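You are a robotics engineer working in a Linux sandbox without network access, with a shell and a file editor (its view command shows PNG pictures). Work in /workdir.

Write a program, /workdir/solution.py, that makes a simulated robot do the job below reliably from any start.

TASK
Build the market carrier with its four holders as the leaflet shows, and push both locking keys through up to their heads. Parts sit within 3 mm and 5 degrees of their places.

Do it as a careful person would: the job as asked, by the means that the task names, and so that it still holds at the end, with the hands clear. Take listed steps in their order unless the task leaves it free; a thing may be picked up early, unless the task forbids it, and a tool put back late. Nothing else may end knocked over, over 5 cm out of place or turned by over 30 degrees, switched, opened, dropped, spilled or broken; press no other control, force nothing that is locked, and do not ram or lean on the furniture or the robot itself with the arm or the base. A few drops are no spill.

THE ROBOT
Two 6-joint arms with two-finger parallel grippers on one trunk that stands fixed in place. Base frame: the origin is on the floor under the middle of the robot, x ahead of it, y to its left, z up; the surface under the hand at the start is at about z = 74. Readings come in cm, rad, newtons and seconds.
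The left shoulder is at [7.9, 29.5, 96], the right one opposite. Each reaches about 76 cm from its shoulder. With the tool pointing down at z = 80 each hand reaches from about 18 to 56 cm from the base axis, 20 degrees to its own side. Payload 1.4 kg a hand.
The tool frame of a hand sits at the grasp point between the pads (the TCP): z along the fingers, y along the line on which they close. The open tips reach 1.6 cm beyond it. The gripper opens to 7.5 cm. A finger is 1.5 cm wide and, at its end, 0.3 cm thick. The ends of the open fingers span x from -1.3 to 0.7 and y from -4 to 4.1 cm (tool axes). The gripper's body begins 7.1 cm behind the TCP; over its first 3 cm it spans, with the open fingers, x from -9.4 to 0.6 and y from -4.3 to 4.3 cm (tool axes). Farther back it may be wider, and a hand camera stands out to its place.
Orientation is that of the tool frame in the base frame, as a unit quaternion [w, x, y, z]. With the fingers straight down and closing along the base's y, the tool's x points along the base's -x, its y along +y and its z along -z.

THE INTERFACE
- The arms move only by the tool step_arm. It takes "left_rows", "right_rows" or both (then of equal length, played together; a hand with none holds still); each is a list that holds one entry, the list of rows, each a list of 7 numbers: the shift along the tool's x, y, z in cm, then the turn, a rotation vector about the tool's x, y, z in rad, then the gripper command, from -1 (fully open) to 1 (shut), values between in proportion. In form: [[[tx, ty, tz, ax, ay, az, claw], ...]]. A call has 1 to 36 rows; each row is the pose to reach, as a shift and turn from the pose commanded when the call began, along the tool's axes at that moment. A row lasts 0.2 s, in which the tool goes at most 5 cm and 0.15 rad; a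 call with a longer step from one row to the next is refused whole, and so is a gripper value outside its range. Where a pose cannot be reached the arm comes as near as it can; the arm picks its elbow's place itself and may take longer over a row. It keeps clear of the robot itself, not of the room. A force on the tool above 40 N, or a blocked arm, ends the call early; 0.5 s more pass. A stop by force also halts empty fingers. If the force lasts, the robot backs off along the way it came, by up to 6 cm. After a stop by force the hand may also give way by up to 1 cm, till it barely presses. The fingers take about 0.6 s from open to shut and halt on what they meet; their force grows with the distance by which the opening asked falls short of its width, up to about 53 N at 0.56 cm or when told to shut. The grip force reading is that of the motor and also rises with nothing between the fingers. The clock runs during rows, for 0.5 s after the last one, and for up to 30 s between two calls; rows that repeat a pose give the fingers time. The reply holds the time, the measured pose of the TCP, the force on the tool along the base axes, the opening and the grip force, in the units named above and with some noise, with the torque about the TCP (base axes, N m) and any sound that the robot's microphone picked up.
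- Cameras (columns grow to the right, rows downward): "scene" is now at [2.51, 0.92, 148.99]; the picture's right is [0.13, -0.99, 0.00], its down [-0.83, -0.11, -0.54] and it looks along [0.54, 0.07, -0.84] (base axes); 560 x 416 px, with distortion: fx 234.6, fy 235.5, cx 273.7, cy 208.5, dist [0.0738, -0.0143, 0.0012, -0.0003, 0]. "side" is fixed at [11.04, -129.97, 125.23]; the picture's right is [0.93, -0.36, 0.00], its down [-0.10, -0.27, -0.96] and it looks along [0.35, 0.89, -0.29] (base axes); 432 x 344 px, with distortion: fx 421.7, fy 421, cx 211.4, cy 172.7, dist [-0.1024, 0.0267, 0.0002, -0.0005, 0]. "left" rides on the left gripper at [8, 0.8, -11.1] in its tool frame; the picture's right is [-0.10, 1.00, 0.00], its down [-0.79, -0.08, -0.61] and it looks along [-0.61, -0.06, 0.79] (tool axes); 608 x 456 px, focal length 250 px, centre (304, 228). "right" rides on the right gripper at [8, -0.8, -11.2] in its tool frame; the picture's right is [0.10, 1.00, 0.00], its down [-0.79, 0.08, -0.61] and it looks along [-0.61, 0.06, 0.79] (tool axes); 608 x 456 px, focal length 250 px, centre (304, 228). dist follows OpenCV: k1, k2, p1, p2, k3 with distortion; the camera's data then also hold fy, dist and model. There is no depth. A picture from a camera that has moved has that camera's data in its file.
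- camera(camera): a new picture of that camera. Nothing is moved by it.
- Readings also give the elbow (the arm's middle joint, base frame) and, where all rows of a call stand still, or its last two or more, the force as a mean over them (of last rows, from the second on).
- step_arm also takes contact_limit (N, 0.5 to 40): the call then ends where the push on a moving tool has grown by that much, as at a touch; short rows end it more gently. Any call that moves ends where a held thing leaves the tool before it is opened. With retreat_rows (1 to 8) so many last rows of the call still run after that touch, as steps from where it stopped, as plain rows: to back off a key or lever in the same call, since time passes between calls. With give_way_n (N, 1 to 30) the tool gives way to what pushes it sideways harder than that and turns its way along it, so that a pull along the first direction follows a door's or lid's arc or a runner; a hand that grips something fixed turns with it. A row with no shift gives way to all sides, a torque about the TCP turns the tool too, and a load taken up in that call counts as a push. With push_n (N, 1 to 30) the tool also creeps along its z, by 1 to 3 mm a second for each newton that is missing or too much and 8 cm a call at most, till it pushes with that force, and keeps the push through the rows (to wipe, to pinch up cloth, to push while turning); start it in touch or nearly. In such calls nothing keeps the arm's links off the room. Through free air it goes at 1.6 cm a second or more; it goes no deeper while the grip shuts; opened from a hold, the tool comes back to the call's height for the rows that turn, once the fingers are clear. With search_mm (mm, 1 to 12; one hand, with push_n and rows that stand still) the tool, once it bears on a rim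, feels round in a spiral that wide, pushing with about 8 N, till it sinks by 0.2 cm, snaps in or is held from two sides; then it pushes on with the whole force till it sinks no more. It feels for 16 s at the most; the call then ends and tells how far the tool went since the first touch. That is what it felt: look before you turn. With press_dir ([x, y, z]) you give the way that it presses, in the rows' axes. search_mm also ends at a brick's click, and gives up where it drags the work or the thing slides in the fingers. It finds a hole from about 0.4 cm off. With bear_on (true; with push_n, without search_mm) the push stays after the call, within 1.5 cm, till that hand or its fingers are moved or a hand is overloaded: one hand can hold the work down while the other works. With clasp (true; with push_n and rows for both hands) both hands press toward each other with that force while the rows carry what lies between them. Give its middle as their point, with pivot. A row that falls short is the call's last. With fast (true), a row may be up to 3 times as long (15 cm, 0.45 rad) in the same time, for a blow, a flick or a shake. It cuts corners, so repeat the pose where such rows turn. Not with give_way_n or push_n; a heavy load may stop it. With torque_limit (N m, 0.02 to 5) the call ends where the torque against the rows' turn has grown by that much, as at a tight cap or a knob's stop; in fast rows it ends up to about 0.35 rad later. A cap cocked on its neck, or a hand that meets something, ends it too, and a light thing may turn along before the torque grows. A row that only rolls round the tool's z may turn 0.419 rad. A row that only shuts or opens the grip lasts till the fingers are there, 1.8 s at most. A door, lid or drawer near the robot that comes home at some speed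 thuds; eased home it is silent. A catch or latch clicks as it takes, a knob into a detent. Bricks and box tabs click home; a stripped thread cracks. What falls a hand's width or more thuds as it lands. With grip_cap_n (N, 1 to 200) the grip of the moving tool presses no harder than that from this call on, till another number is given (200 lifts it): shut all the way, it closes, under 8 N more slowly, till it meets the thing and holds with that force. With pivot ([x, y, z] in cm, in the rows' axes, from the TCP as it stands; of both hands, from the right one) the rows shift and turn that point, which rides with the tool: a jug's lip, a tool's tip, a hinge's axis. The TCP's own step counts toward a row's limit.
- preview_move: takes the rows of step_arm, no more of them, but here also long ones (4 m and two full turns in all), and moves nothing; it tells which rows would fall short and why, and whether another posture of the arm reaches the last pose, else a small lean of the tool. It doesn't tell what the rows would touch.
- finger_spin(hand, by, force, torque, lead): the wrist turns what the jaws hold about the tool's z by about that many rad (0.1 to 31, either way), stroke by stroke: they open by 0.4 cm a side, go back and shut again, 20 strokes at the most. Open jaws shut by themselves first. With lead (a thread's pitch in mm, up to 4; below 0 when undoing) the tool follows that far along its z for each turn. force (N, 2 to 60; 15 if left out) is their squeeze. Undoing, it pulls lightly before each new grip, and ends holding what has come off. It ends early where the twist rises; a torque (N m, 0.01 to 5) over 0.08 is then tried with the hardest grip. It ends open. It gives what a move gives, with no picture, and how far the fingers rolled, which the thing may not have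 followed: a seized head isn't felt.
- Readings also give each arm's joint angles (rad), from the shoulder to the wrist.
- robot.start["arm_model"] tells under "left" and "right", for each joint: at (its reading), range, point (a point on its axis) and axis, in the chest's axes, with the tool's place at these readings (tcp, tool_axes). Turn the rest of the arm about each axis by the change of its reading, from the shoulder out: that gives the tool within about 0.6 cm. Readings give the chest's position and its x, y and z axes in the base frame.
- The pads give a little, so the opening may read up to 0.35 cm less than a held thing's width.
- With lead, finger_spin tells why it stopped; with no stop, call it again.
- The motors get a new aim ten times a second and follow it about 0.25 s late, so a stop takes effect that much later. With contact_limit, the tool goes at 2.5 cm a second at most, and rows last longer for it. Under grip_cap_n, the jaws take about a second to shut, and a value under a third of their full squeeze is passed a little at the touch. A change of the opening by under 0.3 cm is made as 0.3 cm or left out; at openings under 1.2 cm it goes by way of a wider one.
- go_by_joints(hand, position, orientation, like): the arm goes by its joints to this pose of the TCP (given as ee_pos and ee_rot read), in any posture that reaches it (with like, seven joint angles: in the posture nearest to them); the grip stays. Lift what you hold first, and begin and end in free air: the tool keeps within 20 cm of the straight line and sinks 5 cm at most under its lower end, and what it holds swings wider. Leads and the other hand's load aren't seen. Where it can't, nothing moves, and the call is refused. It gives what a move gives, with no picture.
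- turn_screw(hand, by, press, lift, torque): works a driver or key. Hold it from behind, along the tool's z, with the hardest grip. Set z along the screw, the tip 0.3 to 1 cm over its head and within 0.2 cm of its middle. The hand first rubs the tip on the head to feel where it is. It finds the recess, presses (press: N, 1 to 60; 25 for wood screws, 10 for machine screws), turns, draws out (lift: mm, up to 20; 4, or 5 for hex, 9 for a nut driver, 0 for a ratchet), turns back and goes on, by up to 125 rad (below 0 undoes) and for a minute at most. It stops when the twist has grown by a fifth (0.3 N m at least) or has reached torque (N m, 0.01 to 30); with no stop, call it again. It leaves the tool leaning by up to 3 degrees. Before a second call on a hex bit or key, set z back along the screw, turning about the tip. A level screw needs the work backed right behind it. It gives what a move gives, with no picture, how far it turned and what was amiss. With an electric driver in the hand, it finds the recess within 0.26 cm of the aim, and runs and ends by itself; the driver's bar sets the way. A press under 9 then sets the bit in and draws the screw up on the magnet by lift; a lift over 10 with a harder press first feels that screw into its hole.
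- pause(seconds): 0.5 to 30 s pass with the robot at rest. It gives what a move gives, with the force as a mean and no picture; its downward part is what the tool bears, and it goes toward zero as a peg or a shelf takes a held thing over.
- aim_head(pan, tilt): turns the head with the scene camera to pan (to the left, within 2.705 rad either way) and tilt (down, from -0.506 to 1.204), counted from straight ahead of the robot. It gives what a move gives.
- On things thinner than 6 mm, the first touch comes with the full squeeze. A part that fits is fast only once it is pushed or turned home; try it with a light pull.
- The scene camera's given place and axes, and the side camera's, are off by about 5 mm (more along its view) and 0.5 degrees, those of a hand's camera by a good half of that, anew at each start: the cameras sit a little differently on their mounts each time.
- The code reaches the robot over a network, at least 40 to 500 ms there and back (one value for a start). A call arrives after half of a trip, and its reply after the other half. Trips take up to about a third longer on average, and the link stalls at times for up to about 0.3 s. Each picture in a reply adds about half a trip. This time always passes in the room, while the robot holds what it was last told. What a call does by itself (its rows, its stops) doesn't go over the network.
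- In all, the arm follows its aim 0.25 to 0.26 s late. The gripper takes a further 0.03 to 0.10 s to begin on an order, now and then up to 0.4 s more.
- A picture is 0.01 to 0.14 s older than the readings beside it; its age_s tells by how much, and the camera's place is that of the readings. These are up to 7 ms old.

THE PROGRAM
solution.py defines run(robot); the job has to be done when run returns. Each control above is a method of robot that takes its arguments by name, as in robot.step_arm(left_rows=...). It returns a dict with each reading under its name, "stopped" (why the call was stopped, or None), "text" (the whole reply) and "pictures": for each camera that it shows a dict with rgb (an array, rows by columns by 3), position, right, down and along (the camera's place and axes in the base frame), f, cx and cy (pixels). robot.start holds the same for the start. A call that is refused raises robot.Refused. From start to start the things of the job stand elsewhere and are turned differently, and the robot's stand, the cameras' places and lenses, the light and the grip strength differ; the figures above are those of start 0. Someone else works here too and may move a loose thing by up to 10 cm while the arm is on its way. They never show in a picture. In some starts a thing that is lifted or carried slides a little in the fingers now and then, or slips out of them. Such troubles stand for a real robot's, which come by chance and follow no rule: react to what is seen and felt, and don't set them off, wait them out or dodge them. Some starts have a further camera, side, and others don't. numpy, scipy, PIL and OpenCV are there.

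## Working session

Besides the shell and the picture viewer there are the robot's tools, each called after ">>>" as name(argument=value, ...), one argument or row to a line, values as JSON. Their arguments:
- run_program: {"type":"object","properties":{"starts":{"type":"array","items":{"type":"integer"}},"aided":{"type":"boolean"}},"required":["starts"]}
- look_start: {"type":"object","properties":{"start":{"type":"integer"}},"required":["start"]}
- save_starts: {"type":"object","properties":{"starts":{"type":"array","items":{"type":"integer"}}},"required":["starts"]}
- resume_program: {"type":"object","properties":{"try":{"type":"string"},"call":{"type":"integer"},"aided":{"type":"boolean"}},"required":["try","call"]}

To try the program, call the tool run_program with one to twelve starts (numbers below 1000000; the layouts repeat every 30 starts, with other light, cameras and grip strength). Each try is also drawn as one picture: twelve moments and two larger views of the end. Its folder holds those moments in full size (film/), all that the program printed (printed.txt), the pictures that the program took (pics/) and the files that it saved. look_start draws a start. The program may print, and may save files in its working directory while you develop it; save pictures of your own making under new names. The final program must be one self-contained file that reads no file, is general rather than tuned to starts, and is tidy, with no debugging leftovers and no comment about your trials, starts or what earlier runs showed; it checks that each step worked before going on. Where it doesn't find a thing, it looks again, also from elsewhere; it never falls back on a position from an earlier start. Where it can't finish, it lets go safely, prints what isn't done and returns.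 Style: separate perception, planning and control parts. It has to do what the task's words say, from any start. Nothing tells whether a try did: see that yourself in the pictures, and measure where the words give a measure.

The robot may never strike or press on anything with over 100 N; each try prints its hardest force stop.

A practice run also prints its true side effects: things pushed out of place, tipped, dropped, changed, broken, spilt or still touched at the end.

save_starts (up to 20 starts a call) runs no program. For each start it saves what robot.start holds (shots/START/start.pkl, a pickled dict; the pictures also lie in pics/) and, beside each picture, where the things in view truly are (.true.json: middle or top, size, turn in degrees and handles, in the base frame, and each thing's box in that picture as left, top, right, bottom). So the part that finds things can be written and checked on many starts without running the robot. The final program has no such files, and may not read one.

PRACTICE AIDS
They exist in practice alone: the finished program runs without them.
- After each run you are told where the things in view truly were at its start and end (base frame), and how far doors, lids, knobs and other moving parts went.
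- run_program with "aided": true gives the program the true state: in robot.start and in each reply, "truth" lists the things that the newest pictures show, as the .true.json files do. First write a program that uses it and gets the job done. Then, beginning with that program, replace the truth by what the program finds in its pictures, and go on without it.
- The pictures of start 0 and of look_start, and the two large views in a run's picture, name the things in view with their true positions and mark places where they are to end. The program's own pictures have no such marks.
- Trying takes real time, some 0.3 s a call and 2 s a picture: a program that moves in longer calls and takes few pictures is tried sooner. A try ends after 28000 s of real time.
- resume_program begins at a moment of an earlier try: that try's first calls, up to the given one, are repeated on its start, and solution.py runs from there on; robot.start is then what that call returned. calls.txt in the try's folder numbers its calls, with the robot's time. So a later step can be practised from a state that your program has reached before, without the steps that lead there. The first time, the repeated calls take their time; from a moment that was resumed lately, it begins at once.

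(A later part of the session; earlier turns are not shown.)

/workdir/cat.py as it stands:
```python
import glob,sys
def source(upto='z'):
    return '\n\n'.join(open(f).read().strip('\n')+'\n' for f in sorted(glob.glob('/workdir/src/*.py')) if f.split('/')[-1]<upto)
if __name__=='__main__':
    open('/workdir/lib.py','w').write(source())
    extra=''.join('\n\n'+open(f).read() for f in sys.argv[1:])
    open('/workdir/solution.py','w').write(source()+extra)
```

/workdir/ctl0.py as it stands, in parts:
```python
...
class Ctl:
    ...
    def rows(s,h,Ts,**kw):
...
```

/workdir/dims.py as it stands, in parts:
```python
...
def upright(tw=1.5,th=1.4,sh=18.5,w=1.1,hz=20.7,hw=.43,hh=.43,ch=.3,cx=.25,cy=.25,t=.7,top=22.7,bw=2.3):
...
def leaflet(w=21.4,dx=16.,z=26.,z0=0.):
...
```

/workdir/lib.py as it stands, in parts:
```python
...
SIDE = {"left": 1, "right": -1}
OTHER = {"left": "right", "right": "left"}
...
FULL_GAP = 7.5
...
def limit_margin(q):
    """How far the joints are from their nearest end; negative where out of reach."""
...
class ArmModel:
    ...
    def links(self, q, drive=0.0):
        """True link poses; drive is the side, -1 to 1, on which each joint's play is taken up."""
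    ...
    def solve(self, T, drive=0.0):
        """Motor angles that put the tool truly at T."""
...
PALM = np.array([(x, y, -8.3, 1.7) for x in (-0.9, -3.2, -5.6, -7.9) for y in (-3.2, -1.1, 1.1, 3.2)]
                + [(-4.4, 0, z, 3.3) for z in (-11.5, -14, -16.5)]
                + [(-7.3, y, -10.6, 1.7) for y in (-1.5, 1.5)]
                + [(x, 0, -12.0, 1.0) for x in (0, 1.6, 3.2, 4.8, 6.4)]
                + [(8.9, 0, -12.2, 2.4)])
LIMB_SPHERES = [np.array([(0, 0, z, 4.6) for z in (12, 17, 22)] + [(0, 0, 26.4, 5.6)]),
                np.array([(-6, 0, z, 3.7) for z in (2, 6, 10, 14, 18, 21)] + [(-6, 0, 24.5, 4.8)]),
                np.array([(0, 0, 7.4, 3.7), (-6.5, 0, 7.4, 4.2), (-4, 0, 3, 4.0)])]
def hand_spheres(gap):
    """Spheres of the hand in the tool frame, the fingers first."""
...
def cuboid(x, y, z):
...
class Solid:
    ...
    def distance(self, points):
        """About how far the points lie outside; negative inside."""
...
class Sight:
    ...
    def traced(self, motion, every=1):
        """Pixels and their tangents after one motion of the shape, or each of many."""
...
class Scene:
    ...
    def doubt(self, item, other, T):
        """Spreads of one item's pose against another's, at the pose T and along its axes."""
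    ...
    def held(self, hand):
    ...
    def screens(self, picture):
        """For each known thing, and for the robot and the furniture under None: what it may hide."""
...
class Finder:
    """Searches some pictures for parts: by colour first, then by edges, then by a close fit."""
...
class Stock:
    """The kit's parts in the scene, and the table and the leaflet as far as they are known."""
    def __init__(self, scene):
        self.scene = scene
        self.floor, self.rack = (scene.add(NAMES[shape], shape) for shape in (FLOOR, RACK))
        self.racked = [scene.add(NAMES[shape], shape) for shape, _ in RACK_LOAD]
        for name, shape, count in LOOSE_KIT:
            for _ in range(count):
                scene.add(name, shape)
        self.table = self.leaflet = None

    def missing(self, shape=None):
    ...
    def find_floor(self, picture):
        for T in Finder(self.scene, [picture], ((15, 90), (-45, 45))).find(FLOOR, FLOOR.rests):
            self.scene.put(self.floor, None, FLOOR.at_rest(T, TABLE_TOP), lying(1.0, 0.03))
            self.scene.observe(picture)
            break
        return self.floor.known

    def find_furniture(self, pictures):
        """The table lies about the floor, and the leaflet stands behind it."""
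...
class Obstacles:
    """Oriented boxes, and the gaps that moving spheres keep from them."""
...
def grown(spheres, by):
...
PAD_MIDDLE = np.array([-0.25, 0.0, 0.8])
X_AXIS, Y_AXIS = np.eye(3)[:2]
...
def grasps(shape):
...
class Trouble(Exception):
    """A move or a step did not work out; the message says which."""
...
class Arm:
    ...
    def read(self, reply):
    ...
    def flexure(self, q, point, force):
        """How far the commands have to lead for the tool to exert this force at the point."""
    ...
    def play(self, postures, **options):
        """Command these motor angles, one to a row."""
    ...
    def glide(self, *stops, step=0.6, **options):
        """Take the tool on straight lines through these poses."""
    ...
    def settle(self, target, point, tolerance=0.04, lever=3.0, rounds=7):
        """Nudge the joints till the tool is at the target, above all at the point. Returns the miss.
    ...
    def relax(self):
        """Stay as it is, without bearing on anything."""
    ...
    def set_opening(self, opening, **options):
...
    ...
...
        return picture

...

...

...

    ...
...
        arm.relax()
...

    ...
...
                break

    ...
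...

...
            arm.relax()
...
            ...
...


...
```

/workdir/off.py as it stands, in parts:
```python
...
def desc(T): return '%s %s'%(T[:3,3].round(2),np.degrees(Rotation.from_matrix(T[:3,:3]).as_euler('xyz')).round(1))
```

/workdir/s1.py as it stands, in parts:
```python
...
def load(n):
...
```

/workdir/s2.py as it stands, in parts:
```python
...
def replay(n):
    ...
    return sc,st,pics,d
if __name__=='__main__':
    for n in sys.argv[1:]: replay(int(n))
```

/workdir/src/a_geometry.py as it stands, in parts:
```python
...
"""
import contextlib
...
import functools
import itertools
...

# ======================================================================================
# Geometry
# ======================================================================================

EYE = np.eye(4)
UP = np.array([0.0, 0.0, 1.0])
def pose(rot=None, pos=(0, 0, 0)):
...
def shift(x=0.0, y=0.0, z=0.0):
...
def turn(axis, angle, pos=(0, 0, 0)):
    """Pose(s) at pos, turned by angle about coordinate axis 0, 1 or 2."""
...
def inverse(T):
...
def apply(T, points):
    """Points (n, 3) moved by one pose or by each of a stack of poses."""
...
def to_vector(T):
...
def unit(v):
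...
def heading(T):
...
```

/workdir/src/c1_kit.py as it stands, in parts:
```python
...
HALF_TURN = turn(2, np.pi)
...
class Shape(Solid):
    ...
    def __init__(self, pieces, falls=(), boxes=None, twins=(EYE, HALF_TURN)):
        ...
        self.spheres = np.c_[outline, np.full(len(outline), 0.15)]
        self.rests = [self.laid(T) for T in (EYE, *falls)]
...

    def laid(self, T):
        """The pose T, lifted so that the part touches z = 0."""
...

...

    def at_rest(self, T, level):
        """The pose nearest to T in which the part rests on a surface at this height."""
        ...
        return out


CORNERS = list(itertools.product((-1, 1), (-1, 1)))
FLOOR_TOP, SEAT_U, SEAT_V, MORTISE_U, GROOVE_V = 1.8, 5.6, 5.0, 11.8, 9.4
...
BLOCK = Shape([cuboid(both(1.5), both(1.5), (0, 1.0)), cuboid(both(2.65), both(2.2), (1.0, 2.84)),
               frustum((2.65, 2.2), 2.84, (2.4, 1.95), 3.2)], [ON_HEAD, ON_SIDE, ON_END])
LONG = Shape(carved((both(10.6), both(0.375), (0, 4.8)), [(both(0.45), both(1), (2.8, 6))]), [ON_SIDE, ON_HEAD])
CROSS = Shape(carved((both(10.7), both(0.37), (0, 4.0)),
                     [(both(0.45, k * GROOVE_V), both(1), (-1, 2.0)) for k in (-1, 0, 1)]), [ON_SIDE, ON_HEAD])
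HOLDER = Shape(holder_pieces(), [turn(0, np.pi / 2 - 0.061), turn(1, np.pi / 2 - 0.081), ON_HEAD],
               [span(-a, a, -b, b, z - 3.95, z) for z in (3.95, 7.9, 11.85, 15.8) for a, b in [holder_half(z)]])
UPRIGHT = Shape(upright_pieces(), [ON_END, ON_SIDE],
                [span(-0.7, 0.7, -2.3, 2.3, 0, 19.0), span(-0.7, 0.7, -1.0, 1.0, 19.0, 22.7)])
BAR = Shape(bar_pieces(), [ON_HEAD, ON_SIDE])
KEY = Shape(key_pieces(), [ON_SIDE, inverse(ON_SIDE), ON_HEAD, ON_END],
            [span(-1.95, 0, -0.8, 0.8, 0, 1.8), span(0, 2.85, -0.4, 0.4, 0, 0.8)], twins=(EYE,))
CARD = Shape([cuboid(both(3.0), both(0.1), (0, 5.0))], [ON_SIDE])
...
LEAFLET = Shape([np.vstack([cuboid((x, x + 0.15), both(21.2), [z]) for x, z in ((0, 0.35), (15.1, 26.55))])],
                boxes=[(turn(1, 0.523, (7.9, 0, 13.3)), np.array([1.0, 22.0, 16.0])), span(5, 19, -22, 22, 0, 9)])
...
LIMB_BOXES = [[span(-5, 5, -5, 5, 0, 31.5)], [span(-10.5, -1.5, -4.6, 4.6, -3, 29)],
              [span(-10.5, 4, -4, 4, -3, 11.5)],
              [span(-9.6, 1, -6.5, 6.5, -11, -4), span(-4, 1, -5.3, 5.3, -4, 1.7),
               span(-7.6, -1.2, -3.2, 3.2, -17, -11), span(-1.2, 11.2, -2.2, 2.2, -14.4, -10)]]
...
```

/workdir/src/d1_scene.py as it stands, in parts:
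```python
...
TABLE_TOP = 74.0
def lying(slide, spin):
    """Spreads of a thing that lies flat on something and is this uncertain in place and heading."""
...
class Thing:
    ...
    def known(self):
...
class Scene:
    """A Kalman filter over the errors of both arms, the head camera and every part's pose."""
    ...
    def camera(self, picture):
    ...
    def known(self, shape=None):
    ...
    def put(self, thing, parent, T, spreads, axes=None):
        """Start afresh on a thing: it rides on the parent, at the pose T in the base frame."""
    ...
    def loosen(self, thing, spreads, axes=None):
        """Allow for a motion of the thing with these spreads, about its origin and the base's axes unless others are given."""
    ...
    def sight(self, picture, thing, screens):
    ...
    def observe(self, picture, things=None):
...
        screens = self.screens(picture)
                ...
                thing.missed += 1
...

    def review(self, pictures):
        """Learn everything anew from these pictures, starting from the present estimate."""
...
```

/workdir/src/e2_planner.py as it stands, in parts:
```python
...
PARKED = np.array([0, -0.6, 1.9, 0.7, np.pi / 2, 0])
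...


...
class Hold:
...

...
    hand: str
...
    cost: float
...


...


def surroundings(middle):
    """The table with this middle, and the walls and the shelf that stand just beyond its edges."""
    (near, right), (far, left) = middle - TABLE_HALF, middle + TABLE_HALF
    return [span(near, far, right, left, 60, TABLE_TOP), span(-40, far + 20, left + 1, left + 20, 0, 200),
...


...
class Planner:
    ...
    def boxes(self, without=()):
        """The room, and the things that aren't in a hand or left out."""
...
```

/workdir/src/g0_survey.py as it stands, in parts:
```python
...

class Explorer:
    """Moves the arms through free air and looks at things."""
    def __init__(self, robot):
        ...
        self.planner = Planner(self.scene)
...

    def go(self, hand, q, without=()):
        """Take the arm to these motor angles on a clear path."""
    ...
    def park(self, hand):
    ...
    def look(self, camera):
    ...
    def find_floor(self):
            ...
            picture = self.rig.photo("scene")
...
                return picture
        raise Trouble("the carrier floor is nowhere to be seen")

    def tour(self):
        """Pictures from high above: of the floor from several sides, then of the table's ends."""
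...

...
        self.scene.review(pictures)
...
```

```bash
cd /workdir && cat > src/e1b_seats.py <<'EOF'
# ======================================================================================
# Planning: the leaflet's steps, and each part's way into its seat
# ======================================================================================

class Seat:
    """A part's place in the floor's frame. Its ways in are given in the frame of that place.

    The part engages over the depth. From the approach it goes to the first pose of a way, where it is
    lined up by sight, and then along the way. The feature is the point that has to be lined up.
    """

    HOVER = 0.3

    def __init__(self, shape, place, depth, approach, inward=-UP, feature=(0, 0, 0), lever=3.0):
        self.shape, self.place, self.depth, self.inward = shape, place, depth, inward
        self.approach, self.feature, self.lever = shift(*approach), np.array(feature, float), lever
        self.mouth = shift(*-inward * (depth + self.HOVER))
        self.thing = None

    def ways(self):
        return [([self.mouth, EYE], self.feature)]


class Socket(Seat):
    """A close fit with sharp edges, for a peg of these half sizes.

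    The peg dips one corner into the hole, slides till that corner meets the walls, and is set upright.
    """

    OVERSHOOT = 0.2

    def __init__(self, shape, place, depth, approach, half, tilts, insets, corners=CORNERS, lever=3.0):
        super().__init__(shape, place, depth, approach, lever=lever)
        self.half, self.tilts, self.insets, self.corners = np.array(half), np.radians(tilts), np.array(insets), corners

    def way(self, signs):
        corner = np.r_[self.half * signs, 0]
        dip = ((2 * self.half - self.insets) * np.sin(self.tilts)).min()

        def leaning(share, aside, height):
            about_y, about_x = share * self.tilts * signs
            return shift(*corner + (*aside * np.array(signs), height)) @ turn(1, about_y) @ turn(0, -about_x) @ shift(*-corner)

        low = self.depth - dip - self.OVERSHOOT
        return [leaning(1, -self.insets, self.depth + self.HOVER), leaning(1, -self.insets, low),
                leaning(1, self.OVERSHOOT, low - 0.1), leaning(0.4, self.OVERSHOOT, low / 2 - 0.15),
                leaning(0, self.OVERSHOOT / 2, -0.15), EYE], corner

    def ways(self):
        return [self.way(signs) for signs in self.corners]


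BAR_LEVEL = 19.58
BAR_TOP = BAR_LEVEL + 1.6


def leaflet_steps(far):
    """The seats, step by step; far is the side of the floor's y that lies away from the robot."""
    quarters = [(i, j * far) for j in (1, -1) for i in (-1, 1)]
    ends = [turn(2, 0), HALF_TURN]
    return [
        [Socket(BLOCK, shift(i * SEAT_U, j * SEAT_V, 0.8), 1.0, (0, 0, 3), (1.5, 1.5), (6, 6), (0.25, 0.25))
         for i, j in quarters],
        [Socket(LONG, shift(0, k * far * GROOVE_V, 1.0), 0.8, (0, 0, 4.5), (10.6, 0.375), (3.5, 10), (0.35, 0.22), lever=8)
         for k in (1, 0, -1)],
        [Seat(CROSS, turn(2, np.pi / 2, (0, 0, FLOOR_TOP)), 4.0, (0, 0, 6), lever=8)],
        [Seat(HOLDER, shift(i * SEAT_U, j * SEAT_V, FLOOR_TOP), 2.2, (i * 0.7, j * 0.7, 6)) for i, j in quarters],
        [Socket(UPRIGHT, end @ shift(MORTISE_U, 0, 0.58), 1.22, (1.8, 0, 3), (0.7, 1.5), (8, 5), (0.22, 0.25),
                [(1, -1), (1, 1)]) for end in ends],
        [Seat(BAR, shift(z=BAR_LEVEL), 3.7, (0, 0, 6), lever=10)],
        [Seat(KEY, end @ shift(MORTISE_U - 0.7, 0, BAR_TOP + 0.03), 2.85, (-4, 0, 2), X_AXIS, (2.85, 0, 0.4))
         for end in ends],
        [Socket(CARD, shift(z=BAR_TOP - 1), 1.0, (0, 0, 3), (3.0, 0.1), (6, 10), (0.3, 0.13))]]
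EOF
cat >> src/e2_planner.py <<'EOF'

    def rate(self, hand, thing, poses, play, wanted=None):
        """The cost of each grasp for taking the thing through these poses, with the fingers opened by play at the first."""
        options = grasps(thing.shape)
        costs = np.full(len(options.costs), np.inf)
        tools = np.array(poses)[:, None] @ options.poses
        q = self.scene.arms[hand].solve(tools)
        margins = limit_margin(q).min(0)
        usable = (margins > 0.08) & (True if wanted is None else wanted)
        for width in np.unique(options.widths[usable]):
            chosen = np.flatnonzero(usable & (options.widths == width))
            gaps = self.space(hand, opening(width, play), [thing], PARKED).gaps(q[0, chosen], 1.5, False)
            shut = self.space(hand, width, [thing], PARKED)
            for row in q[1:]:
                gaps[gaps > 0.12] = np.minimum(gaps[gaps > 0.12], shut.gaps(row[chosen[gaps > 0.12]], 1.5, False))
            chosen, gaps = chosen[gaps > 0.12], gaps[gaps > 0.12]
            costs[chosen] = 0.15 / gaps + 0.12 / margins[chosen]
        return costs

    def retreat(self, hand, thing, T, grasp, gap):
        """A straight shift that takes the open hand clear of the thing at T, or None."""
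        tool, model = T @ grasp, self.scene.arms[hand]
        space, spheres = self.space(hand, gap, [thing], PARKED), hand_spheres(gap)
        own = Obstacles([(T @ box, half) for box, half in thing.shape.boxes])
        back, up = -tool[:3, 2], unit(UP - tool[:3, 1] * tool[2, 1])
        for direction in (back, unit(back + up), up):
            shifts = turn(2, np.zeros(20), np.outer(np.arange(1, 21) * 0.5, direction))
            around = space.gaps(model.solve(shifts @ tool), 1.5, False)
            free = np.flatnonzero(np.minimum(own.gaps(shifts @ tool, spheres), around + 0.3) > 1.0)
            if len(free) and around[:free[0]].min(initial=1) > 0.1:
                passing = apply(inverse(T) @ shifts[:free[0] + 1] @ tool, spheres[:, :3])
                if all((thing.shape.distance(points) - spheres[:, 3]).min() > 0.05 for points in passing):
                    return shifts[free[0]]
        return None

    def taking(self, hand, thing, T, wanted=None):
        """Costs of the grasps (columns) for lifting the thing from T, for each of its twins (rows)."""
        return np.array([self.rate(hand, thing, [T @ twin, shift(z=LIFT) @ T @ twin], TAKING_PLAY, wanted)
                         for twin in thing.shape.twins])

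    def giving(self, hand, thing, seat, T):
        """Costs of the grasps for fitting the thing into the seat at T."""
        return (self.rate(hand, thing, [T, T @ seat.mouth, T @ seat.approach], LEAVING_PLAY)
                + grasps(thing.shape).costs)

    def hold(self, thing, costs, goals):
        """The cheapest of the grasps {hand: costs} that the hand can come to and go from, or None."""
        options, T = grasps(thing.shape), self.scene.pose(thing)
        ranked = sorted((cost, hand, *index) for hand, table in costs.items()
                        for index, cost in np.ndenumerate(table) if cost < np.inf)
        for cost, hand, twin, i in ranked[:25]:
            hold = Hold(thing, hand, thing.shape.twins[twin], options.poses[i], options.widths[i], cost)
            hold.coming = self.retreat(hand, thing, T @ hold.twin, hold.grasp, opening(hold.width, TAKING_PLAY))
            if hold.coming is not None and all(
                    self.retreat(hand, thing, goal, hold.grasp, opening(hold.width, LEAVING_PLAY)) is not None for goal in goals):
                return hold
        return None

    def direct(self, thing, seat, T, give):
        """A hold that takes the thing from where it is into the seat at T, or None."""
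        here = self.scene.pose(thing)
        return self.hold(thing, {hand: costs + self.taking(hand, thing, here, costs < np.inf)
                                 for hand, costs in give.items()}, [T])

    def spots(self, thing, reserved):
        """Poses at which the thing could rest on the table, well clear of all else."""
        count, shape = 2500, thing.shape
        places = np.c_[self.rng.uniform((22, -50), (60, 50), (count, 2)), np.full(count, TABLE_TOP)]
        rests = np.array(shape.stable)[self.rng.integers(len(shape.stable), size=count)]
        poses = turn(2, self.rng.uniform(-np.pi, np.pi, count), places) @ rests
        table, half = self.room[0]
        inside = (np.abs(apply(poses, cuboid(*np.c_[shape.low, shape.high])) - table[:3, 3])[..., :2] < half[:2] - 1).all((1, 2))
        gaps = Obstacles(self.boxes([thing])[1:] + reserved).gaps(poses[inside], shape.spheres, 5.0)
        return poses[inside][np.argsort(-gaps, kind="stable")[:(gaps > 1.3).sum()]]

    def by_way_of_table(self, thing, give, reserved=()):
        """A hold and a spot to put the thing down at, from which one of the given grasps can take it on."""
        here, options, found = self.scene.pose(thing), grasps(thing.shape), []
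        take = {hand: self.taking(hand, thing, here) + options.costs for hand in SIDE}
        for spot in self.spots(thing, list(reserved))[:150]:
            onward = min((costs + self.taking(hand, thing, spot, costs < np.inf)).min() for hand, costs in give.items())
            if onward < np.inf:
                costs = {hand: table + 1.5 * onward + self.rate(hand, thing, [spot, shift(z=LIFT) @ spot], LEAVING_PLAY,
                                                                table.min(0) < np.inf) for hand, table in take.items()}
                hold = self.hold(thing, costs, [spot])
                found += [(hold, spot)] if hold else []
            if len(found) >= 12:
                break
        if not found:
            raise Trouble(f"no way to move the {thing.name}")
        return min(found, key=lambda item: item[0].cost)
EOF
python3 - <<'EOF'
p='/workdir/src/e2_planner.py'; s=open(p).read()
s=s.replace('''

def surroundings''','''TAKING_PLAY, LEAVING_PLAY, LIFT = 1.5, 0.9, 3.5


@dataclasses.dataclass
class Hold:
    """How a hand takes a thing: the grasp on the thing's twin, and the shift from which the hand comes to it."""

    thing: Thing
    hand: str
    twin: np.ndarray
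    grasp: np.ndarray
    width: float
    cost: float
    coming: np.ndarray = None


def opening(width, play):
    return float(np.clip(width + play, 1.3, FULL_GAP))


def surroundings''',1)
open(p,'w').write(s)
p='/workdir/src/a_geometry.py'; s=open(p).read()
s=s.replace("import contextlib\n","import contextlib\nimport dataclasses\n")
open(p,'w').write(s)
p='/workdir/src/c1_kit.py'; s=open(p).read()
s=s.replace('''        self.rests = [self.laid(T) for T in (EYE, *falls)]
''','''        self.rests = [self.laid(T) for T in (EYE, *falls)]
        self.stable = [T for T in self.rests if self.steadiness(T) > 0.13]
''')
s=s.replace('''    def at_rest(self''','''    def steadiness(self, T):
        """The half width of the foot on which the part stands in the pose T, over the height of its middle."""
        corners = apply(T, self.corners)
        return np.ptp(corners[corners[:, 2] < 0.05, :2], axis=0).min() / 2 / apply(T, self.middle)[2]

    def at_rest(self''')
open(p,'w').write(s)
p='/workdir/src/d1_scene.py'; s=open(p).read()
s=s.replace('''        picture.pose = self.camera(picture)
        return fits''','''        picture.pose, picture.fits = self.camera(picture), fits''')
s=s.replace('''"""Learn from a picture. Returns the fits of the things that it showed."""''','''"""Learn from a picture, and note in it the fits of the things that it showed."""''')
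open(p,'w').write(s)
p='/workdir/src/g0_survey.py'; s=open(p).read()
a=s.index('class Explorer'); 
s='''# ======================================================================================
# The job: moving about and getting to know the table
# ======================================================================================

'''+s[a:]
a=s.index('        self.floor, self.rack ='); b=s.index('    def go(self')
s=s[:a]+'''        self.stock = Stock(self.scene)
        self.floor = self.stock.floor

'''+s[b:]
a=s.index('            for T in Finder(self.scene'); b=s.index('        raise Trouble("the carrier floor')
s=s[:a]+'''            if self.stock.find_floor(picture):
                return picture
'''+s[b:]
s+='''
    def survey(self):
        pictures = [self.find_floor(), *self.tour()]
        self.scene.review(pictures)
        self.stock.find_furniture(pictures)
        self.stock.take(pictures)
        self.planner.room = surroundings(self.stock.table) + [(self.stock.leaflet @ T, half) for T, half in LEAFLET.boxes]
        self.planner.unexplored = []
'''
open(p,'w').write(s)
EOF
cat > src/g1_handling.py <<'EOF'
# ======================================================================================
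# The job: taking, setting down and fitting one part
# ======================================================================================

IN_HAND = np.array([0.15, 0.03, 0.15, 0.02, 0.03, 0.02])
SLIP = np.array([0.03, 0.003, 0.03, 0.002, 0.01, 0.002])
SEATED = np.array([0.04, 0.04, 0.03, 0.008, 0.008, 0.008])


class Handler(Explorer):
    def pads(self, hand):
        return self.scene.tool(hand) @ shift(*PAD_MIDDLE)

    def watch(self, hold):
        """Look at a held thing, which may have slid in the fingers."""
        thing, arm = hold.thing, self.arms[hold.hand]
        if abs(arm.gap - hold.width + 0.15) > 0.45:
            raise Trouble(f"the {thing.name} has left the fingers")
        self.scene.loosen(thing, SLIP, self.pads(hold.hand))
        picture = self.look(hold.hand)
        if thing not in picture.fits:
            self.scene.loosen(thing, 15 * SLIP, self.pads(hold.hand))
            self.scene.observe(picture, [thing])
        return picture

    def grip(self, hold, play=TAKING_PLAY):
        """Bring the hand to the thing by sight, and shut it."""
        thing, hand, arm = hold.thing, hold.hand, self.arms[hold.hand]

        def target():
            return self.scene.pose(thing) @ hold.twin @ hold.grasp

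        self.park(OTHER[hand])
        arm.opening = opening(hold.width, play)
        self.go(hand, arm.model.solve(hold.coming @ target()))
        if thing.parent is None:
            self.scene.loosen(thing, lying(0.2, 0.2 / thing.shape.radius))
        if thing not in self.look(hand).fits:
            raise Trouble(f"the {thing.name} isn't where it was")
        arm.glide(hold.coming @ target())
        arm.settle(hold.coming @ target(), apply(hold.coming @ target(), PAD_MIDDLE), 0.08)
        arm.glide(target())
        arm.settle(target(), apply(target(), PAD_MIDDLE), 0.1, rounds=3)
        arm.set_opening(0)
        if abs(arm.gap - hold.width + 0.15) > 0.4:
            raise Trouble(f"the fingers missed the {thing.name}")

    def pick(self, hold):
        self.grip(hold)
        thing, arm = hold.thing, self.arms[hold.hand]
        self.scene.put(thing, hold.hand, arm.tool() @ inverse(hold.grasp), IN_HAND, self.pads(hold.hand))
        arm.glide(shift(z=LIFT) @ arm.tool())
        self.watch(hold)

    def tool_for(self, thing, T):
        return T @ inverse(thing.local)

    def let_go(self, hold, parent, T, spreads):
        """Open the fingers and draw them off the thing, which stays at about T."""
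        thing, hand, arm = hold.thing, hold.hand, self.arms[hold.hand]
        gap = opening(hold.width, LEAVING_PLAY)
        going = self.planner.retreat(hand, thing, self.scene.pose(thing), inverse(thing.local), gap)
        arm.relax()
        self.scene.put(thing, parent, T, spreads, T)
        arm.set_opening(gap)
        arm.glide((hold.coming if going is None else going) @ arm.tool())
        return thing in self.look(hand).fits

    def set_down(self, hold, spot):
        thing, arm = hold.thing, self.arms[hold.hand]
        self.go(hold.hand, arm.model.solve(self.tool_for(thing, shift(z=LIFT) @ spot)))
        self.watch(hold)
        above = self.tool_for(thing, shift(z=0.5) @ spot)
        arm.glide(above)
        arm.settle(above, spot[:3, 3], 0.1, thing.shape.radius, 3)
        arm.glide(shift(z=-0.7) @ above, step=0.3)
        self.let_go(hold, None, spot, np.full(6, 0.02) + lying(0.2, 0.03))

    def seat_pose(self, seat):
        return self.scene.pose(self.floor) @ seat.place

    def line_up(self, hold, seat, start, feature):
        """Bring the held thing to the start of its way in, by sight."""
        thing, arm = hold.thing, self.arms[hold.hand]
        for _ in range(4):
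            goal = self.seat_pose(seat) @ start
            arm.settle(self.tool_for(thing, goal), apply(goal, feature), lever=seat.lever)
            self.watch(hold)
            if np.linalg.norm(apply(self.scene.pose(thing), feature) - apply(self.seat_pose(seat) @ start, feature)) < 0.08:
                break

    def press(self, hold, seat, force):
        arm, T = self.arms[hold.hand], self.scene.pose(hold.thing)
        lead = arm.flexure(arm.q, T[:3, 3], force * T[:3, :3] @ seat.inward)
        before = arm.command
        arm.play(before + np.outer((0.3, 0.6, 1, 1, 1), lead))
        arm.play(before + np.outer((0.5, 0, 0), lead))

    def standing_out(self, thing, seat):
        """How far the thing's ends are from home."""
        ends = cuboid(*np.c_[thing.shape.low, thing.shape.high][:2], [0])
        return (ends - apply(inverse(self.seat_pose(seat)) @ self.scene.pose(thing), ends)) @ seat.inward

    def insert(self, hold, seat):
        thing, hand, arm = hold.thing, hold.hand, self.arms[hold.hand]
        self.go(hand, arm.model.solve(self.tool_for(thing, self.seat_pose(seat) @ seat.approach)))
        self.watch(hold)
        for way, feature in itertools.islice(itertools.cycle(self.planner.ranked_ways(hold, seat, self.seat_pose(seat))), 4):
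            arm.glide(self.tool_for(thing, self.seat_pose(seat) @ way[0]))
            self.line_up(hold, seat, way[0], feature)
            arm.glide(*[self.tool_for(thing, self.seat_pose(seat) @ T) for T in way[1:]], step=0.2)
            self.press(hold, seat, 5)
            self.scene.loosen(self.floor, lying(0.05, 0.004))
            self.watch(hold)
            if self.standing_out(thing, seat).max() < 0.2:
                return self.let_go(hold, self.floor, self.seat_pose(seat), SEATED)
            arm.relax()
            arm.glide(self.tool_for(thing, self.scene.pose(thing) @ shift(*-seat.inward * seat.depth)),
                      self.tool_for(thing, self.seat_pose(seat) @ seat.approach))
            self.watch(hold)
        raise Trouble(f"the {thing.name} won't go into its seat")
EOF
cat >> src/e2_planner.py <<'EOF'

    def ranked_ways(self, hold, seat, T):
        """The ways into the seat at T that are in reach, the roomiest first."""
        space, rated = self.space(hold.hand, hold.width, [hold.thing]), []
        for way, feature in seat.ways():
            q = space.model.solve(T @ np.array(way) @ inverse(hold.thing.local))
            if limit_margin(q).min() > 0.02:
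                rated.append((min(space.gaps(q, 1.0, False).min(), 5 * limit_margin(q).min()), way, feature))
        if not rated:
            raise Trouble(f"the {hold.thing.name}'s seat is out of reach")
        return [item[1:] for item in sorted(rated, key=lambda item: -item[0])]
EOF
cat > src/g2_job.py <<'EOF'
# ======================================================================================
# The job: the leaflet's steps
# ======================================================================================

class Builder(Handler):
    WORKPLACE = 45.0

    def steps(self):
        return leaflet_steps(np.sign(self.scene.pose(self.floor)[0, 1]))

    def loose(self, shape):
        return [t for t in self.scene.known(shape) if t.parent is not self.floor]

    def fill(self, seat):
        T = self.seat_pose(seat)
        things = self.loose(seat.shape)
        give = {hand: self.planner.giving(hand, things[0], seat, T) for hand in SIDE}
        holds = [hold for thing in things for hold in [self.planner.direct(thing, seat, T, give)] if hold]
        if not holds:
            hold, spot = self.planner.by_way_of_table(things[0], give)
            self.pick(hold)
            self.set_down(hold, spot)
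            return
        hold = min(holds, key=lambda h: h.cost)
        self.pick(hold)
        self.insert(hold, seat)
        seat.thing = hold.thing
EOF
cat > p1.py <<'EOF'
# planning-only check on a surveyed scene
from s2 import *
import os
def scene_of(n):
    f=f'v/scene{n}.pkl'
    if not os.path.exists(f):
        sc,st,pics,d=replay(n)
        pickle.dump(dict(seats=d['seats'],poses=[sc.pose(t) for t in sc.things],table=st.table,leaflet=st.leaflet),open(f,'wb'))
    d=pickle.load(open(f,'rb'))
    sc=Scene(d['seats'],{h:(PARKED,np.zeros(6),0) for h in SIDE}); st=Stock(sc)
    for t,T in zip(sc.things,d['poses']): sc.put(t,None,T,lying(.1,.01))
    st.table,st.leaflet=d['table'],d['leaflet']
    pl=Planner(sc); pl.room=surroundings(st.table)+[(st.leaflet@T,h) for T,h in LEAFLET.boxes]; pl.unexplored=[]
    return sc,st,pl
def gdesc(h,T):
    t=T@h.grasp; return '%s c%.2f w%.1f at%s z%s'%(h.hand[0],h.cost,h.width,apply(h.grasp,PAD_MIDDLE).round(1),t[:3,2].round(1))
if __name__=='__main__':
  for n in sys.argv[1:]:
    sc,st,pl=scene_of(int(n)); F=sc.pose(st.floor); print(n,desc(F))
    for step in leaflet_steps(np.sign(F[0,1])):
        for seat in step:
            t0=time.time(); T=F@seat.place; things=[t for t in sc.known(seat.shape) if t.parent is not st.floor]
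            give={h:pl.giving(h,things[0],seat,T) for h in SIDE}
            holds=[h for t in things for h in [pl.direct(t,seat,T,give)] if h]
            if holds: h=min(holds,key=lambda h:h.cost); txt=gdesc(h,T); th=h.thing
            else:
                th=things[0]
                try: h,spot=pl.by_way_of_table(th,give); txt='VIA '+desc(spot)+gdesc(h,spot)
                except Trouble as e: txt=str(e)
            print('  %-13s %s give %s direct %d %s %.1fs'%(th.name,seat.place[:2,3].round(),[int((g<9).sum()) for g in give.values()],len(holds),txt,time.time()-t0))
            sc.put(th,st.floor,T,SEATED)
EOF
python3 cat.py; python3 p1.py 2
```

```text
2 times [ 0.3  1.6  0.4  0.8 14.1] table [ 8.5 -1.3] leaflet [15.55  4.4  -0.05] [ 0.1  0.2 -2.7]
floo 0.22/0.1(55)  rack @35,-23(24)  divi 0.24/0.0(14)  divi 0.23/-0.0(17)  divi 0.20/-0.0(18)  divi 0.23/0.0(20)  card 0.40/-0.0(9)  hold 0.15/-89.9(22)  hold @48,29(20)  hold @48,42(18)  hold 0.14/-89.5(18)  upri 0.24/-1.2(18)  upri 0.31/-0.2(16)  bar 0.23/0.0(24)  bloc 0.17/0.3(9)  bloc 0.03/0.1(7)  bloc 0.25/0.3(3)  bloc @23,38(3)  key 0.29/-0.2(6)  key 0.26/-0.1(4)
2 [41.38  7.72 74.02] [-0.2 -0.1 87.1]
  seat block    [-6. -5.] give [12, 7] direct 2 l c1.72 w5.3 at[ 0.  -0.   2.4] z[ 0.5 -0.  -0.9] 0.1s
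  seat block    [ 6. -5.] give [12, 2] direct 1 l c1.60 w4.4 at[0.  0.  2.1] z[ 0.   0.3 -1. ] 0.0s
  seat block    [-6.  5.] give [16, 13] direct 0 no way to move the seat block 0.6s
  seat block    [6. 5.] give [13, 8] direct 0 no way to move the seat block 0.7s
  long divider  [ 0. -9.] give [35, 8] direct 3 l c0.83 w0.8 at[-1.6  0.   3.7] z[-0.  -0.5 -0.9] 0.1s
  long divider  [ 0. -0.] give [42, 23] direct 2 r c0.69 w0.8 at[1.6 0.  3.7] z[ 0.   0.5 -0.9] 0.0s
  long divider  [0. 9.] give [38, 33] direct 1 r c0.70 w0.8 at[1.6 0.  3.7] z[ 0.   0.5 -0.9] 0.0s
  cross divider [0. 0.] give [26, 15] direct 1 r c1.10 w0.7 at[2.6 0.  3. ] z[ 0.3 -0.  -1. ] 0.0s
  holder        [-6. -5.] give [27, 24] direct 4 l c0.49 w0.7 at[ 4.2 -0.  13.2] z[ 0.5 -0.1 -0.9] 0.1s
  holder        [ 6. -5.] give [23, 0] direct 3 l c0.48 w0.7 at[ 4.2 -0.  13.2] z[ 0.5 -0.1 -0.9] 0.0s
  holder        [-6.  5.] give [37, 31] direct 2 l c0.47 w0.7 at[ 4.2 -0.  13.2] z[ 0.5 -0.1 -0.9] 0.0s
  holder        [6. 5.] give [40, 3] direct 1 l c0.53 w0.7 at[ 4.2 -0.  13.2] z[ 0.5 -0.1 -0.9] 0.0s
  upright       [12.  0.] give [46, 3] direct 2 r c1.81 w1.4 at[ 0.  0. 20.] z[ 1.  -0.1  0. ] 0.1s
  upright       [-12.   0.] give [13, 30] direct 1 r c0.99 w1.4 at[ 0.  -0.  17.8] z[ 0.7 -0.  -0.7] 0.0s
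  handle bar    [0. 0.] give [62, 28] direct 1 l c1.79 w3.4 at[-0.   0.   1.3] z[-0.  -0.3 -1. ] 0.1s
  locking key   [11.  0.] give [20, 1] direct 0 no way to move the locking key 0.3s
  locking key   [-11.   0.] give [2, 6] direct 0 no way to move the locking key 0.3s
  stall card    [0. 0.] give [31, 13] direct 1 l c1.14 w0.2 at[0.  0.  2.8] z[-0.  -0.7 -0.7] 0.0s
```

```bash
cd /workdir && cat > p2.py <<'EOF'
from p1 import *
for n in sys.argv[1:]:
    sc,st,pl=scene_of(int(n)); F=sc.pose(st.floor); out=[]
    for t in sc.things[6:]:
        T=sc.pose(t); G=grasps(t.shape); row=[]
        for h in SIDE:
            m=np.array([np.minimum(limit_margin(sc.arms[h].solve(T@tw@G.poses)),limit_margin(sc.arms[h].solve(shift(z=LIFT)@T@tw@G.poses))) for tw in t.shape.twins])
            c=pl.taking(h,t,T); row.append(((m>.08).sum(),(c<99).sum()))
        if max(r[1] for r in row)<8: out.append('%s(%.0f,%.0f) L%d/%d R%d/%d'%(t.name.split()[-1],T[0,3],T[1,3],*row[0],*row[1]))
    print('##',n,F[:2,3].round(),'  '.join(out))
EOF
python3 p2.py 0 2 3 9 > v/o1.txt & python3 p2.py 12 14 20 26 > v/o2.txt; wait; grep -h '##' v/o1.txt v/o2.txt
```

```text
## 0 [59. -3.] holder(73,37) L2/2 R0/0
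## 2 [41.  8.] block(69,43) L46/0 R0/0  block(25,48) L84/4 R0/0  block(23,38) L106/0 R20/0  key(19,14) L39/0 R32/0  key(19,22) L95/0 R25/0
## 3 [52.  1.] block(50,52) L52/0 R0/0  key(28,17) L70/4 R31/0
## 9 [52.  8.] block(38,31) L88/4 R36/0  block(43,53) L80/4 R0/0
## 12 [45.  6.] key(27,42) L71/4 R0/0  key(22,-12) L22/0 R76/0
## 14 [56. -4.] holder(72,26) L4/0 R0/0  holder(77,41) L0/0 R0/0  block(67,17) L44/0 R0/0  block(43,18) L80/4 R52/4
## 20 [56.  7.] holder(66,29) L16/6 R0/0  holder(66,49) L12/2 R0/0  block(63,39) L32/0 R0/0
## 26 [46.  3.] block(34,31) L90/0 R40/0  block(35,42) L88/0 R0/0
```

```bash
cd /workdir && cat > p3.py <<'EOF'
from p1 import *
def why(sc,pl,t,h):
    T=sc.pose(t); G=grasps(t.shape); rows=[]
    for tw in t.shape.twins:
        tools=T@tw@G.poses; q=sc.arms[h].solve(tools); m=limit_margin(q)
        for i in np.flatnonzero(m>.08):
            sp=pl.space(h,opening(G.widths[i],TAKING_PLAY),[t],PARKED); L=sp.model.links(q[i:i+1]); B=pl.boxes([t]); tb=Obstacles(B[:1]); ob=Obstacles(B[1:])
            g=dict(ft=tb.gaps(L[3],sp.fingers)[0],fo=ob.gaps(L[3],sp.fingers)[0],pt=tb.gaps(L[3],grown(PALM,.4))[0],po=ob.gaps(L[3],grown(PALM,.4))[0],
                   lo=min(sp.things.gaps(a,grown(s,.8))[0] for a,s in zip(L,LIMB_SPHERES)),
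                   rb=min(sp.robot.gaps(a,grown(s,1.2))[0] for a,s in zip(L[1:],LIMB_SPHERES[1:]+[PALM])),own=Obstacles(LIMB_BOXES[0]).gaps(inverse(L[0])@L[3],grown(PALM,.5))[0])
            rows.append((sum(min(v-.12,0) for v in g.values()),'w%.1f z%s x%s m%.2f '%(G.widths[i],tools[i,:3,2].round(1),tools[i,:3,0].round(1),m[i])+' '.join('%s%.1f'%(k,v) for k,v in g.items() if v<.12)))
    print(t.name,T[:2,3].round(),round(np.degrees(heading(T))),h)
    for r in sorted(rows,reverse=True)[:3]: print('    ',r[1])
if __name__=='__main__':
  for n,x,y in [(2,69,43),(2,23,38),(2,19,14),(2,19,22),(3,50,52),(12,22,-12),(14,72,26),(14,67,17),(20,63,39),(26,34,31),(26,35,42)]:
    sc,st,pl=scene_of(n); t=min(sc.things,key=lambda t:np.linalg.norm(sc.pose(t)[:2,3]-(x,y))); print(n,end=' '); why(sc,pl,t,'left' if y>0 else 'right')
EOF
python3 p3.py
```

```text
2 seat block [69. 43.] 81 left
     w5.3 z[ 0.7 -0.1 -0.7] x[-0.7  0.1 -0.7] m0.49 po-0.6
     w5.3 z[ 0.7 -0.1 -0.7] x[-0.7  0.1 -0.7] m0.49 po-0.6
     w5.3 z[ 0.7 -0.1 -0.7] x[-0.7  0.1 -0.7] m0.49 po-0.6
2 seat block [23. 38.] 121 left
     w4.4 z[ 0.1 -0.2 -1. ] x[-0.5  0.8 -0.3] m0.35 rb-0.0
     w4.4 z[ 0.1 -0.2 -1. ] x[-0.5  0.8 -0.3] m0.35 rb-0.0
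     w4.4 z[ 0.1 -0.2 -1. ] x[-0.5  0.8 -0.3] m0.35 rb-0.0
2 locking key [19. 14.] -51 left
     w1.6 z[-0.3  0.4 -0.9] x[-0.5  0.7  0.5] m0.62 rb-0.5
     w1.6 z[-0.3  0.4 -0.9] x[-0.5  0.7  0.5] m0.63 ft0.1 rb-0.5
     w1.6 z[-0.3  0.4 -0.9] x[-0.5  0.7  0.5] m0.63 rb-0.8
2 locking key [19. 22.] 97 left
     w1.6 z[-0.1  0.5 -0.9] x[-0.1  0.9  0.5] m0.80 rb-2.4
     w1.6 z[-0.1  0.5 -0.9] x[-0.1  0.9  0.5] m0.81 ft0.1 rb-2.4
     w1.6 z[-0.1  0.5 -0.9] x[-0.1  0.9  0.5] m0.79 rb-2.4
3 seat block [50. 52.] 155 left
     w4.4 z[ 0.  0. -1.] x[-0.9  0.4 -0. ] m0.36 po-0.5
     w4.4 z[ 0.  0. -1.] x[-0.9  0.4 -0. ] m0.36 po-0.5
     w4.4 z[ 0.  0. -1.] x[-0.9  0.4 -0. ] m0.36 po-0.5
12 locking key [ 22. -12.] -52 right
     w1.6 z[-0. -0. -1.] x[-0.6  0.8 -0. ] m0.44 rb-0.9
     w1.6 z[-0. -0. -1.] x[-0.6  0.8 -0. ] m0.42 rb-0.9
     w1.6 z[-0.3  0.4 -0.9] x[ 0.5 -0.7 -0.5] m0.50 rb-1.0
14 holder [72. 26.] 3 left
     w0.7 z[ 0.9  0.1 -0.5] x[-0.5  0.  -0.9] m0.68 po-1.5
     w0.7 z[ 0.9  0.1 -0.5] x[-0.5  0.  -0.9] m0.68 po-1.5
     w0.7 z[ 0.9  0.1 -0.5] x[-0.5  0.  -0.9] m0.74 po-2.2
14 seat block [67. 17.] 82 left
     w5.3 z[ 0.7 -0.1 -0.7] x[-0.7  0.1 -0.7] m0.82 fo-1.2 po-3.7 lo-2.4
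     w5.3 z[ 0.7 -0.1 -0.7] x[-0.7  0.1 -0.7] m0.82 fo-1.2 po-3.7 lo-2.4
     w5.3 z[ 0.7 -0.1 -0.7] x[-0.7  0.1 -0.7] m0.82 fo-1.2 po-4.0 lo-2.1
20 seat block [63. 39.] 6 left
     w4.4 z[ 0.5  0.1 -0.9] x[-0.9 -0.1 -0.5] m0.68 fo-1.3 po-1.0
     w4.4 z[ 0.5  0.1 -0.9] x[-0.9 -0.1 -0.5] m0.68 fo-1.3 po-1.0
     w4.4 z[ 0.5  0.1 -0.9] x[-0.9 -0.1 -0.5] m0.68 fo-1.3 po-1.0
26 seat block [34. 31.] 86 left
     w4.4 z[ 0.   0.5 -0.9] x[0.1 0.9 0.5] m0.84 fo-0.6
     w4.4 z[ 0.   0.5 -0.9] x[0.1 0.9 0.5] m0.84 fo-0.6
     w4.4 z[ 0.   0.5 -0.9] x[0.1 0.9 0.5] m0.84 fo-0.6
26 seat block [35. 42.] 94 left
     w5.3 z[-0.5 -0.  -0.9] x[-0.9 -0.1  0.5] m0.24 fo-0.0
     w5.3 z[-0.5 -0.  -0.9] x[-0.9 -0.1  0.5] m0.24 fo-0.0
     w5.3 z[-0.5 -0.  -0.9] x[-0.9 -0.1  0.5] m0.25 fo-0.0
```

```bash
cd /workdir && cat > dev.py <<'EOF'
import pickle,time,traceback,os
np.set_printoptions(suppress=True,linewidth=200,precision=2)
LOG=[]; NP=[0]
class Spy:
    def __init__(s,r): s.r=r; s.start=r.start; s.Refused=r.Refused; s.truth=r.start.get('truth'); s.t=0; s.n=0
    def __getattr__(s,k):
        def f(**kw):
            rep=getattr(s.r,k)(**kw); s.n+=1
            if rep.get('truth'): s.truth=rep['truth']
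            s.t=rep.get('t',s.t)
            if k=='step_arm':
                extra={a:b for a,b in rep.items() if not a.startswith(('left_','right_','chest','head')) and a not in('t','text','pictures','truth','stopped')}
                if extra or rep['stopped']: print('    !',s.n,rep['stopped'],extra)
            return rep
        return f
def fmt(T):
    v=to_vector(T); return '[%5.1f %5.1f %5.1f mm %5.1f %5.1f %5.1f d]'%(*v[:3]*10,*np.degrees(v[3:]))
def overlay(sc,pic,name):
    s=2; im=cv2.resize(pic.rgb[:,:,::-1],None,fx=s,fy=s,interpolation=cv2.INTER_CUBIC); im=np.uint8(255*(im/255)**.75); scr=sc.screens(pic)
    for t in sc.known():
        si=sc.sight(pic,t,scr)
        for u in si.traced(EYE)[0]: cv2.circle(im,tuple(np.int32(((u+.5)*s-.5)*16)),14,(0,255,0) if t in pic.fits else (255,0,255),-1,cv2.LINE_AA,4)
    cv2.imwrite(name,im,[cv2.IMWRITE_JPEG_QUALITY,85])
def hook(cls,name,before=None,after=None):
    f=getattr(cls,name)
    def g(s,*a,**k):
        if before: before(s,*a,**k)
        r=f(s,*a,**k)
        if after: after(s,r,*a,**k)
        return r
    setattr(cls,name,g)
CUR={}
def state(x,tag):
    if 'seat' not in CUR: return
    h,seat=CUR['hold'],CUR['seat']; arm=x.arms[h.hand]; S=x.seat_pose(seat); T=x.scene.pose(h.thing)
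    print('    %-6s #%d'%(tag,x.rig.robot.n),fmt(inverse(S)@T),'doubt',(x.scene.doubt(h.thing,x.floor,T@shift(*seat.feature))*[10,10,10,57,57,57]).round(1),'F',arm.force.round(1),'lag',((arm.command-arm.q)*1e3).round().astype(int))
def a_look(x,pic,cam):
    if x.planner.unexplored: return
    NP[0]+=1; overlay(x.scene,pic,'o%03d.jpg'%NP[0]); th=x.scene.held(cam) if cam in SIDE else None
    g=lambda t:'%d/%d'%(pic.fits[t].hits,pic.fits[t].count) if t in pic.fits else '-'
    CUR['pic']='o%d %s fl %s'%(NP[0],g(th) if th else '',g(x.floor))
def a_watch(x,r,hold): state(x,CUR['pic'])
def b_pick(x,hold):
    CUR.clear(); CUR['x']=x; T=x.scene.pose(hold.thing)@hold.twin@hold.grasp
    print('PICK #%d t%.0f'%(x.rig.robot.n,x.rig.robot.t),hold.thing.name,T[:3,3].round(1),hold.hand,'c%.2f w%.1f'%(hold.cost,hold.width),apply(hold.grasp,PAD_MIDDLE).round(1),'z',T[:3,2].round(1))
def a_pick(x,r,hold): print('    held',fmt(hold.grasp@shift(*PAD_MIDDLE)@inverse(hold.grasp@shift(*PAD_MIDDLE))@inverse(shift(*PAD_MIDDLE))@hold.thing.local@hold.grasp@shift(*PAD_MIDDLE)),'gap',x.arms[hold.hand].gap,CUR.get('pic'))
def b_insert(x,hold,seat): CUR.update(hold=hold,seat=seat); print('  INSERT',seat.place[:3,3].round(1),'z',(x.seat_pose(seat)@hold.grasp)[:3,2].round(1))
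def a_insert(x,r,hold,seat):
    state(x,'END %s %s'%(r,CUR['pic'])); tr=x.rig.robot.truth or []
    m=apply(x.scene.pose(hold.thing),hold.thing.shape.middle); c=[t for t in tr if np.linalg.norm(m-t['centre'])<2.5 and t['name'].split()[-1]==hold.thing.name.split()[-1]]
    if c: print('    truth',c[0]['centre'],c[0]['yaw'],c[0]['tilt'],c[0]['foot_top_z'])
    CUR.pop('seat')
def a_settle(arm,r,*a,**k):
    if 'seat' in CUR: print('    settle %.2f'%(10*r),end='')
hook(Explorer,'look',after=a_look); hook(Handler,'watch',after=a_watch); hook(Handler,'pick',b_pick,a_pick); hook(Handler,'insert',b_insert,a_insert)
hook(Handler,'press',lambda x,*a:state(x,'glided'),lambda x,*a:state(x,'pressed')); hook(Arm,'settle',after=a_settle)
def a_play(arm,r,*a,**k): LOG.append((arm.rig.robot.n,arm.hand,arm.command,arm.q,arm.way,arm.force,arm.gap,getattr(arm.rig.scene.held(arm.hand),'name',None)))
hook(Arm,'play',after=a_play)
EOF
cat > m2.py <<'EOF'
def run(robot):
    x=Builder(Spy(robot)); x.survey(); print('missing',[t.name for t in x.stock.missing()])
    try:
        for step in x.steps()[:3]:
            for seat in step:
                for _ in range(2):
                    try:
                        if seat.thing is None: x.fill(seat)
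                    except Trouble as e:
                        print('TROUBLE',e)
                        if any(x.scene.held(h) for h in SIDE): return
                        break
        for h in SIDE: x.park(h)
    finally: pickle.dump(LOG,open('log.pkl','wb'))
EOF
python3 cat.py dev.py m2.py && python3 -c "import solution"
```

```text
(no output)
```

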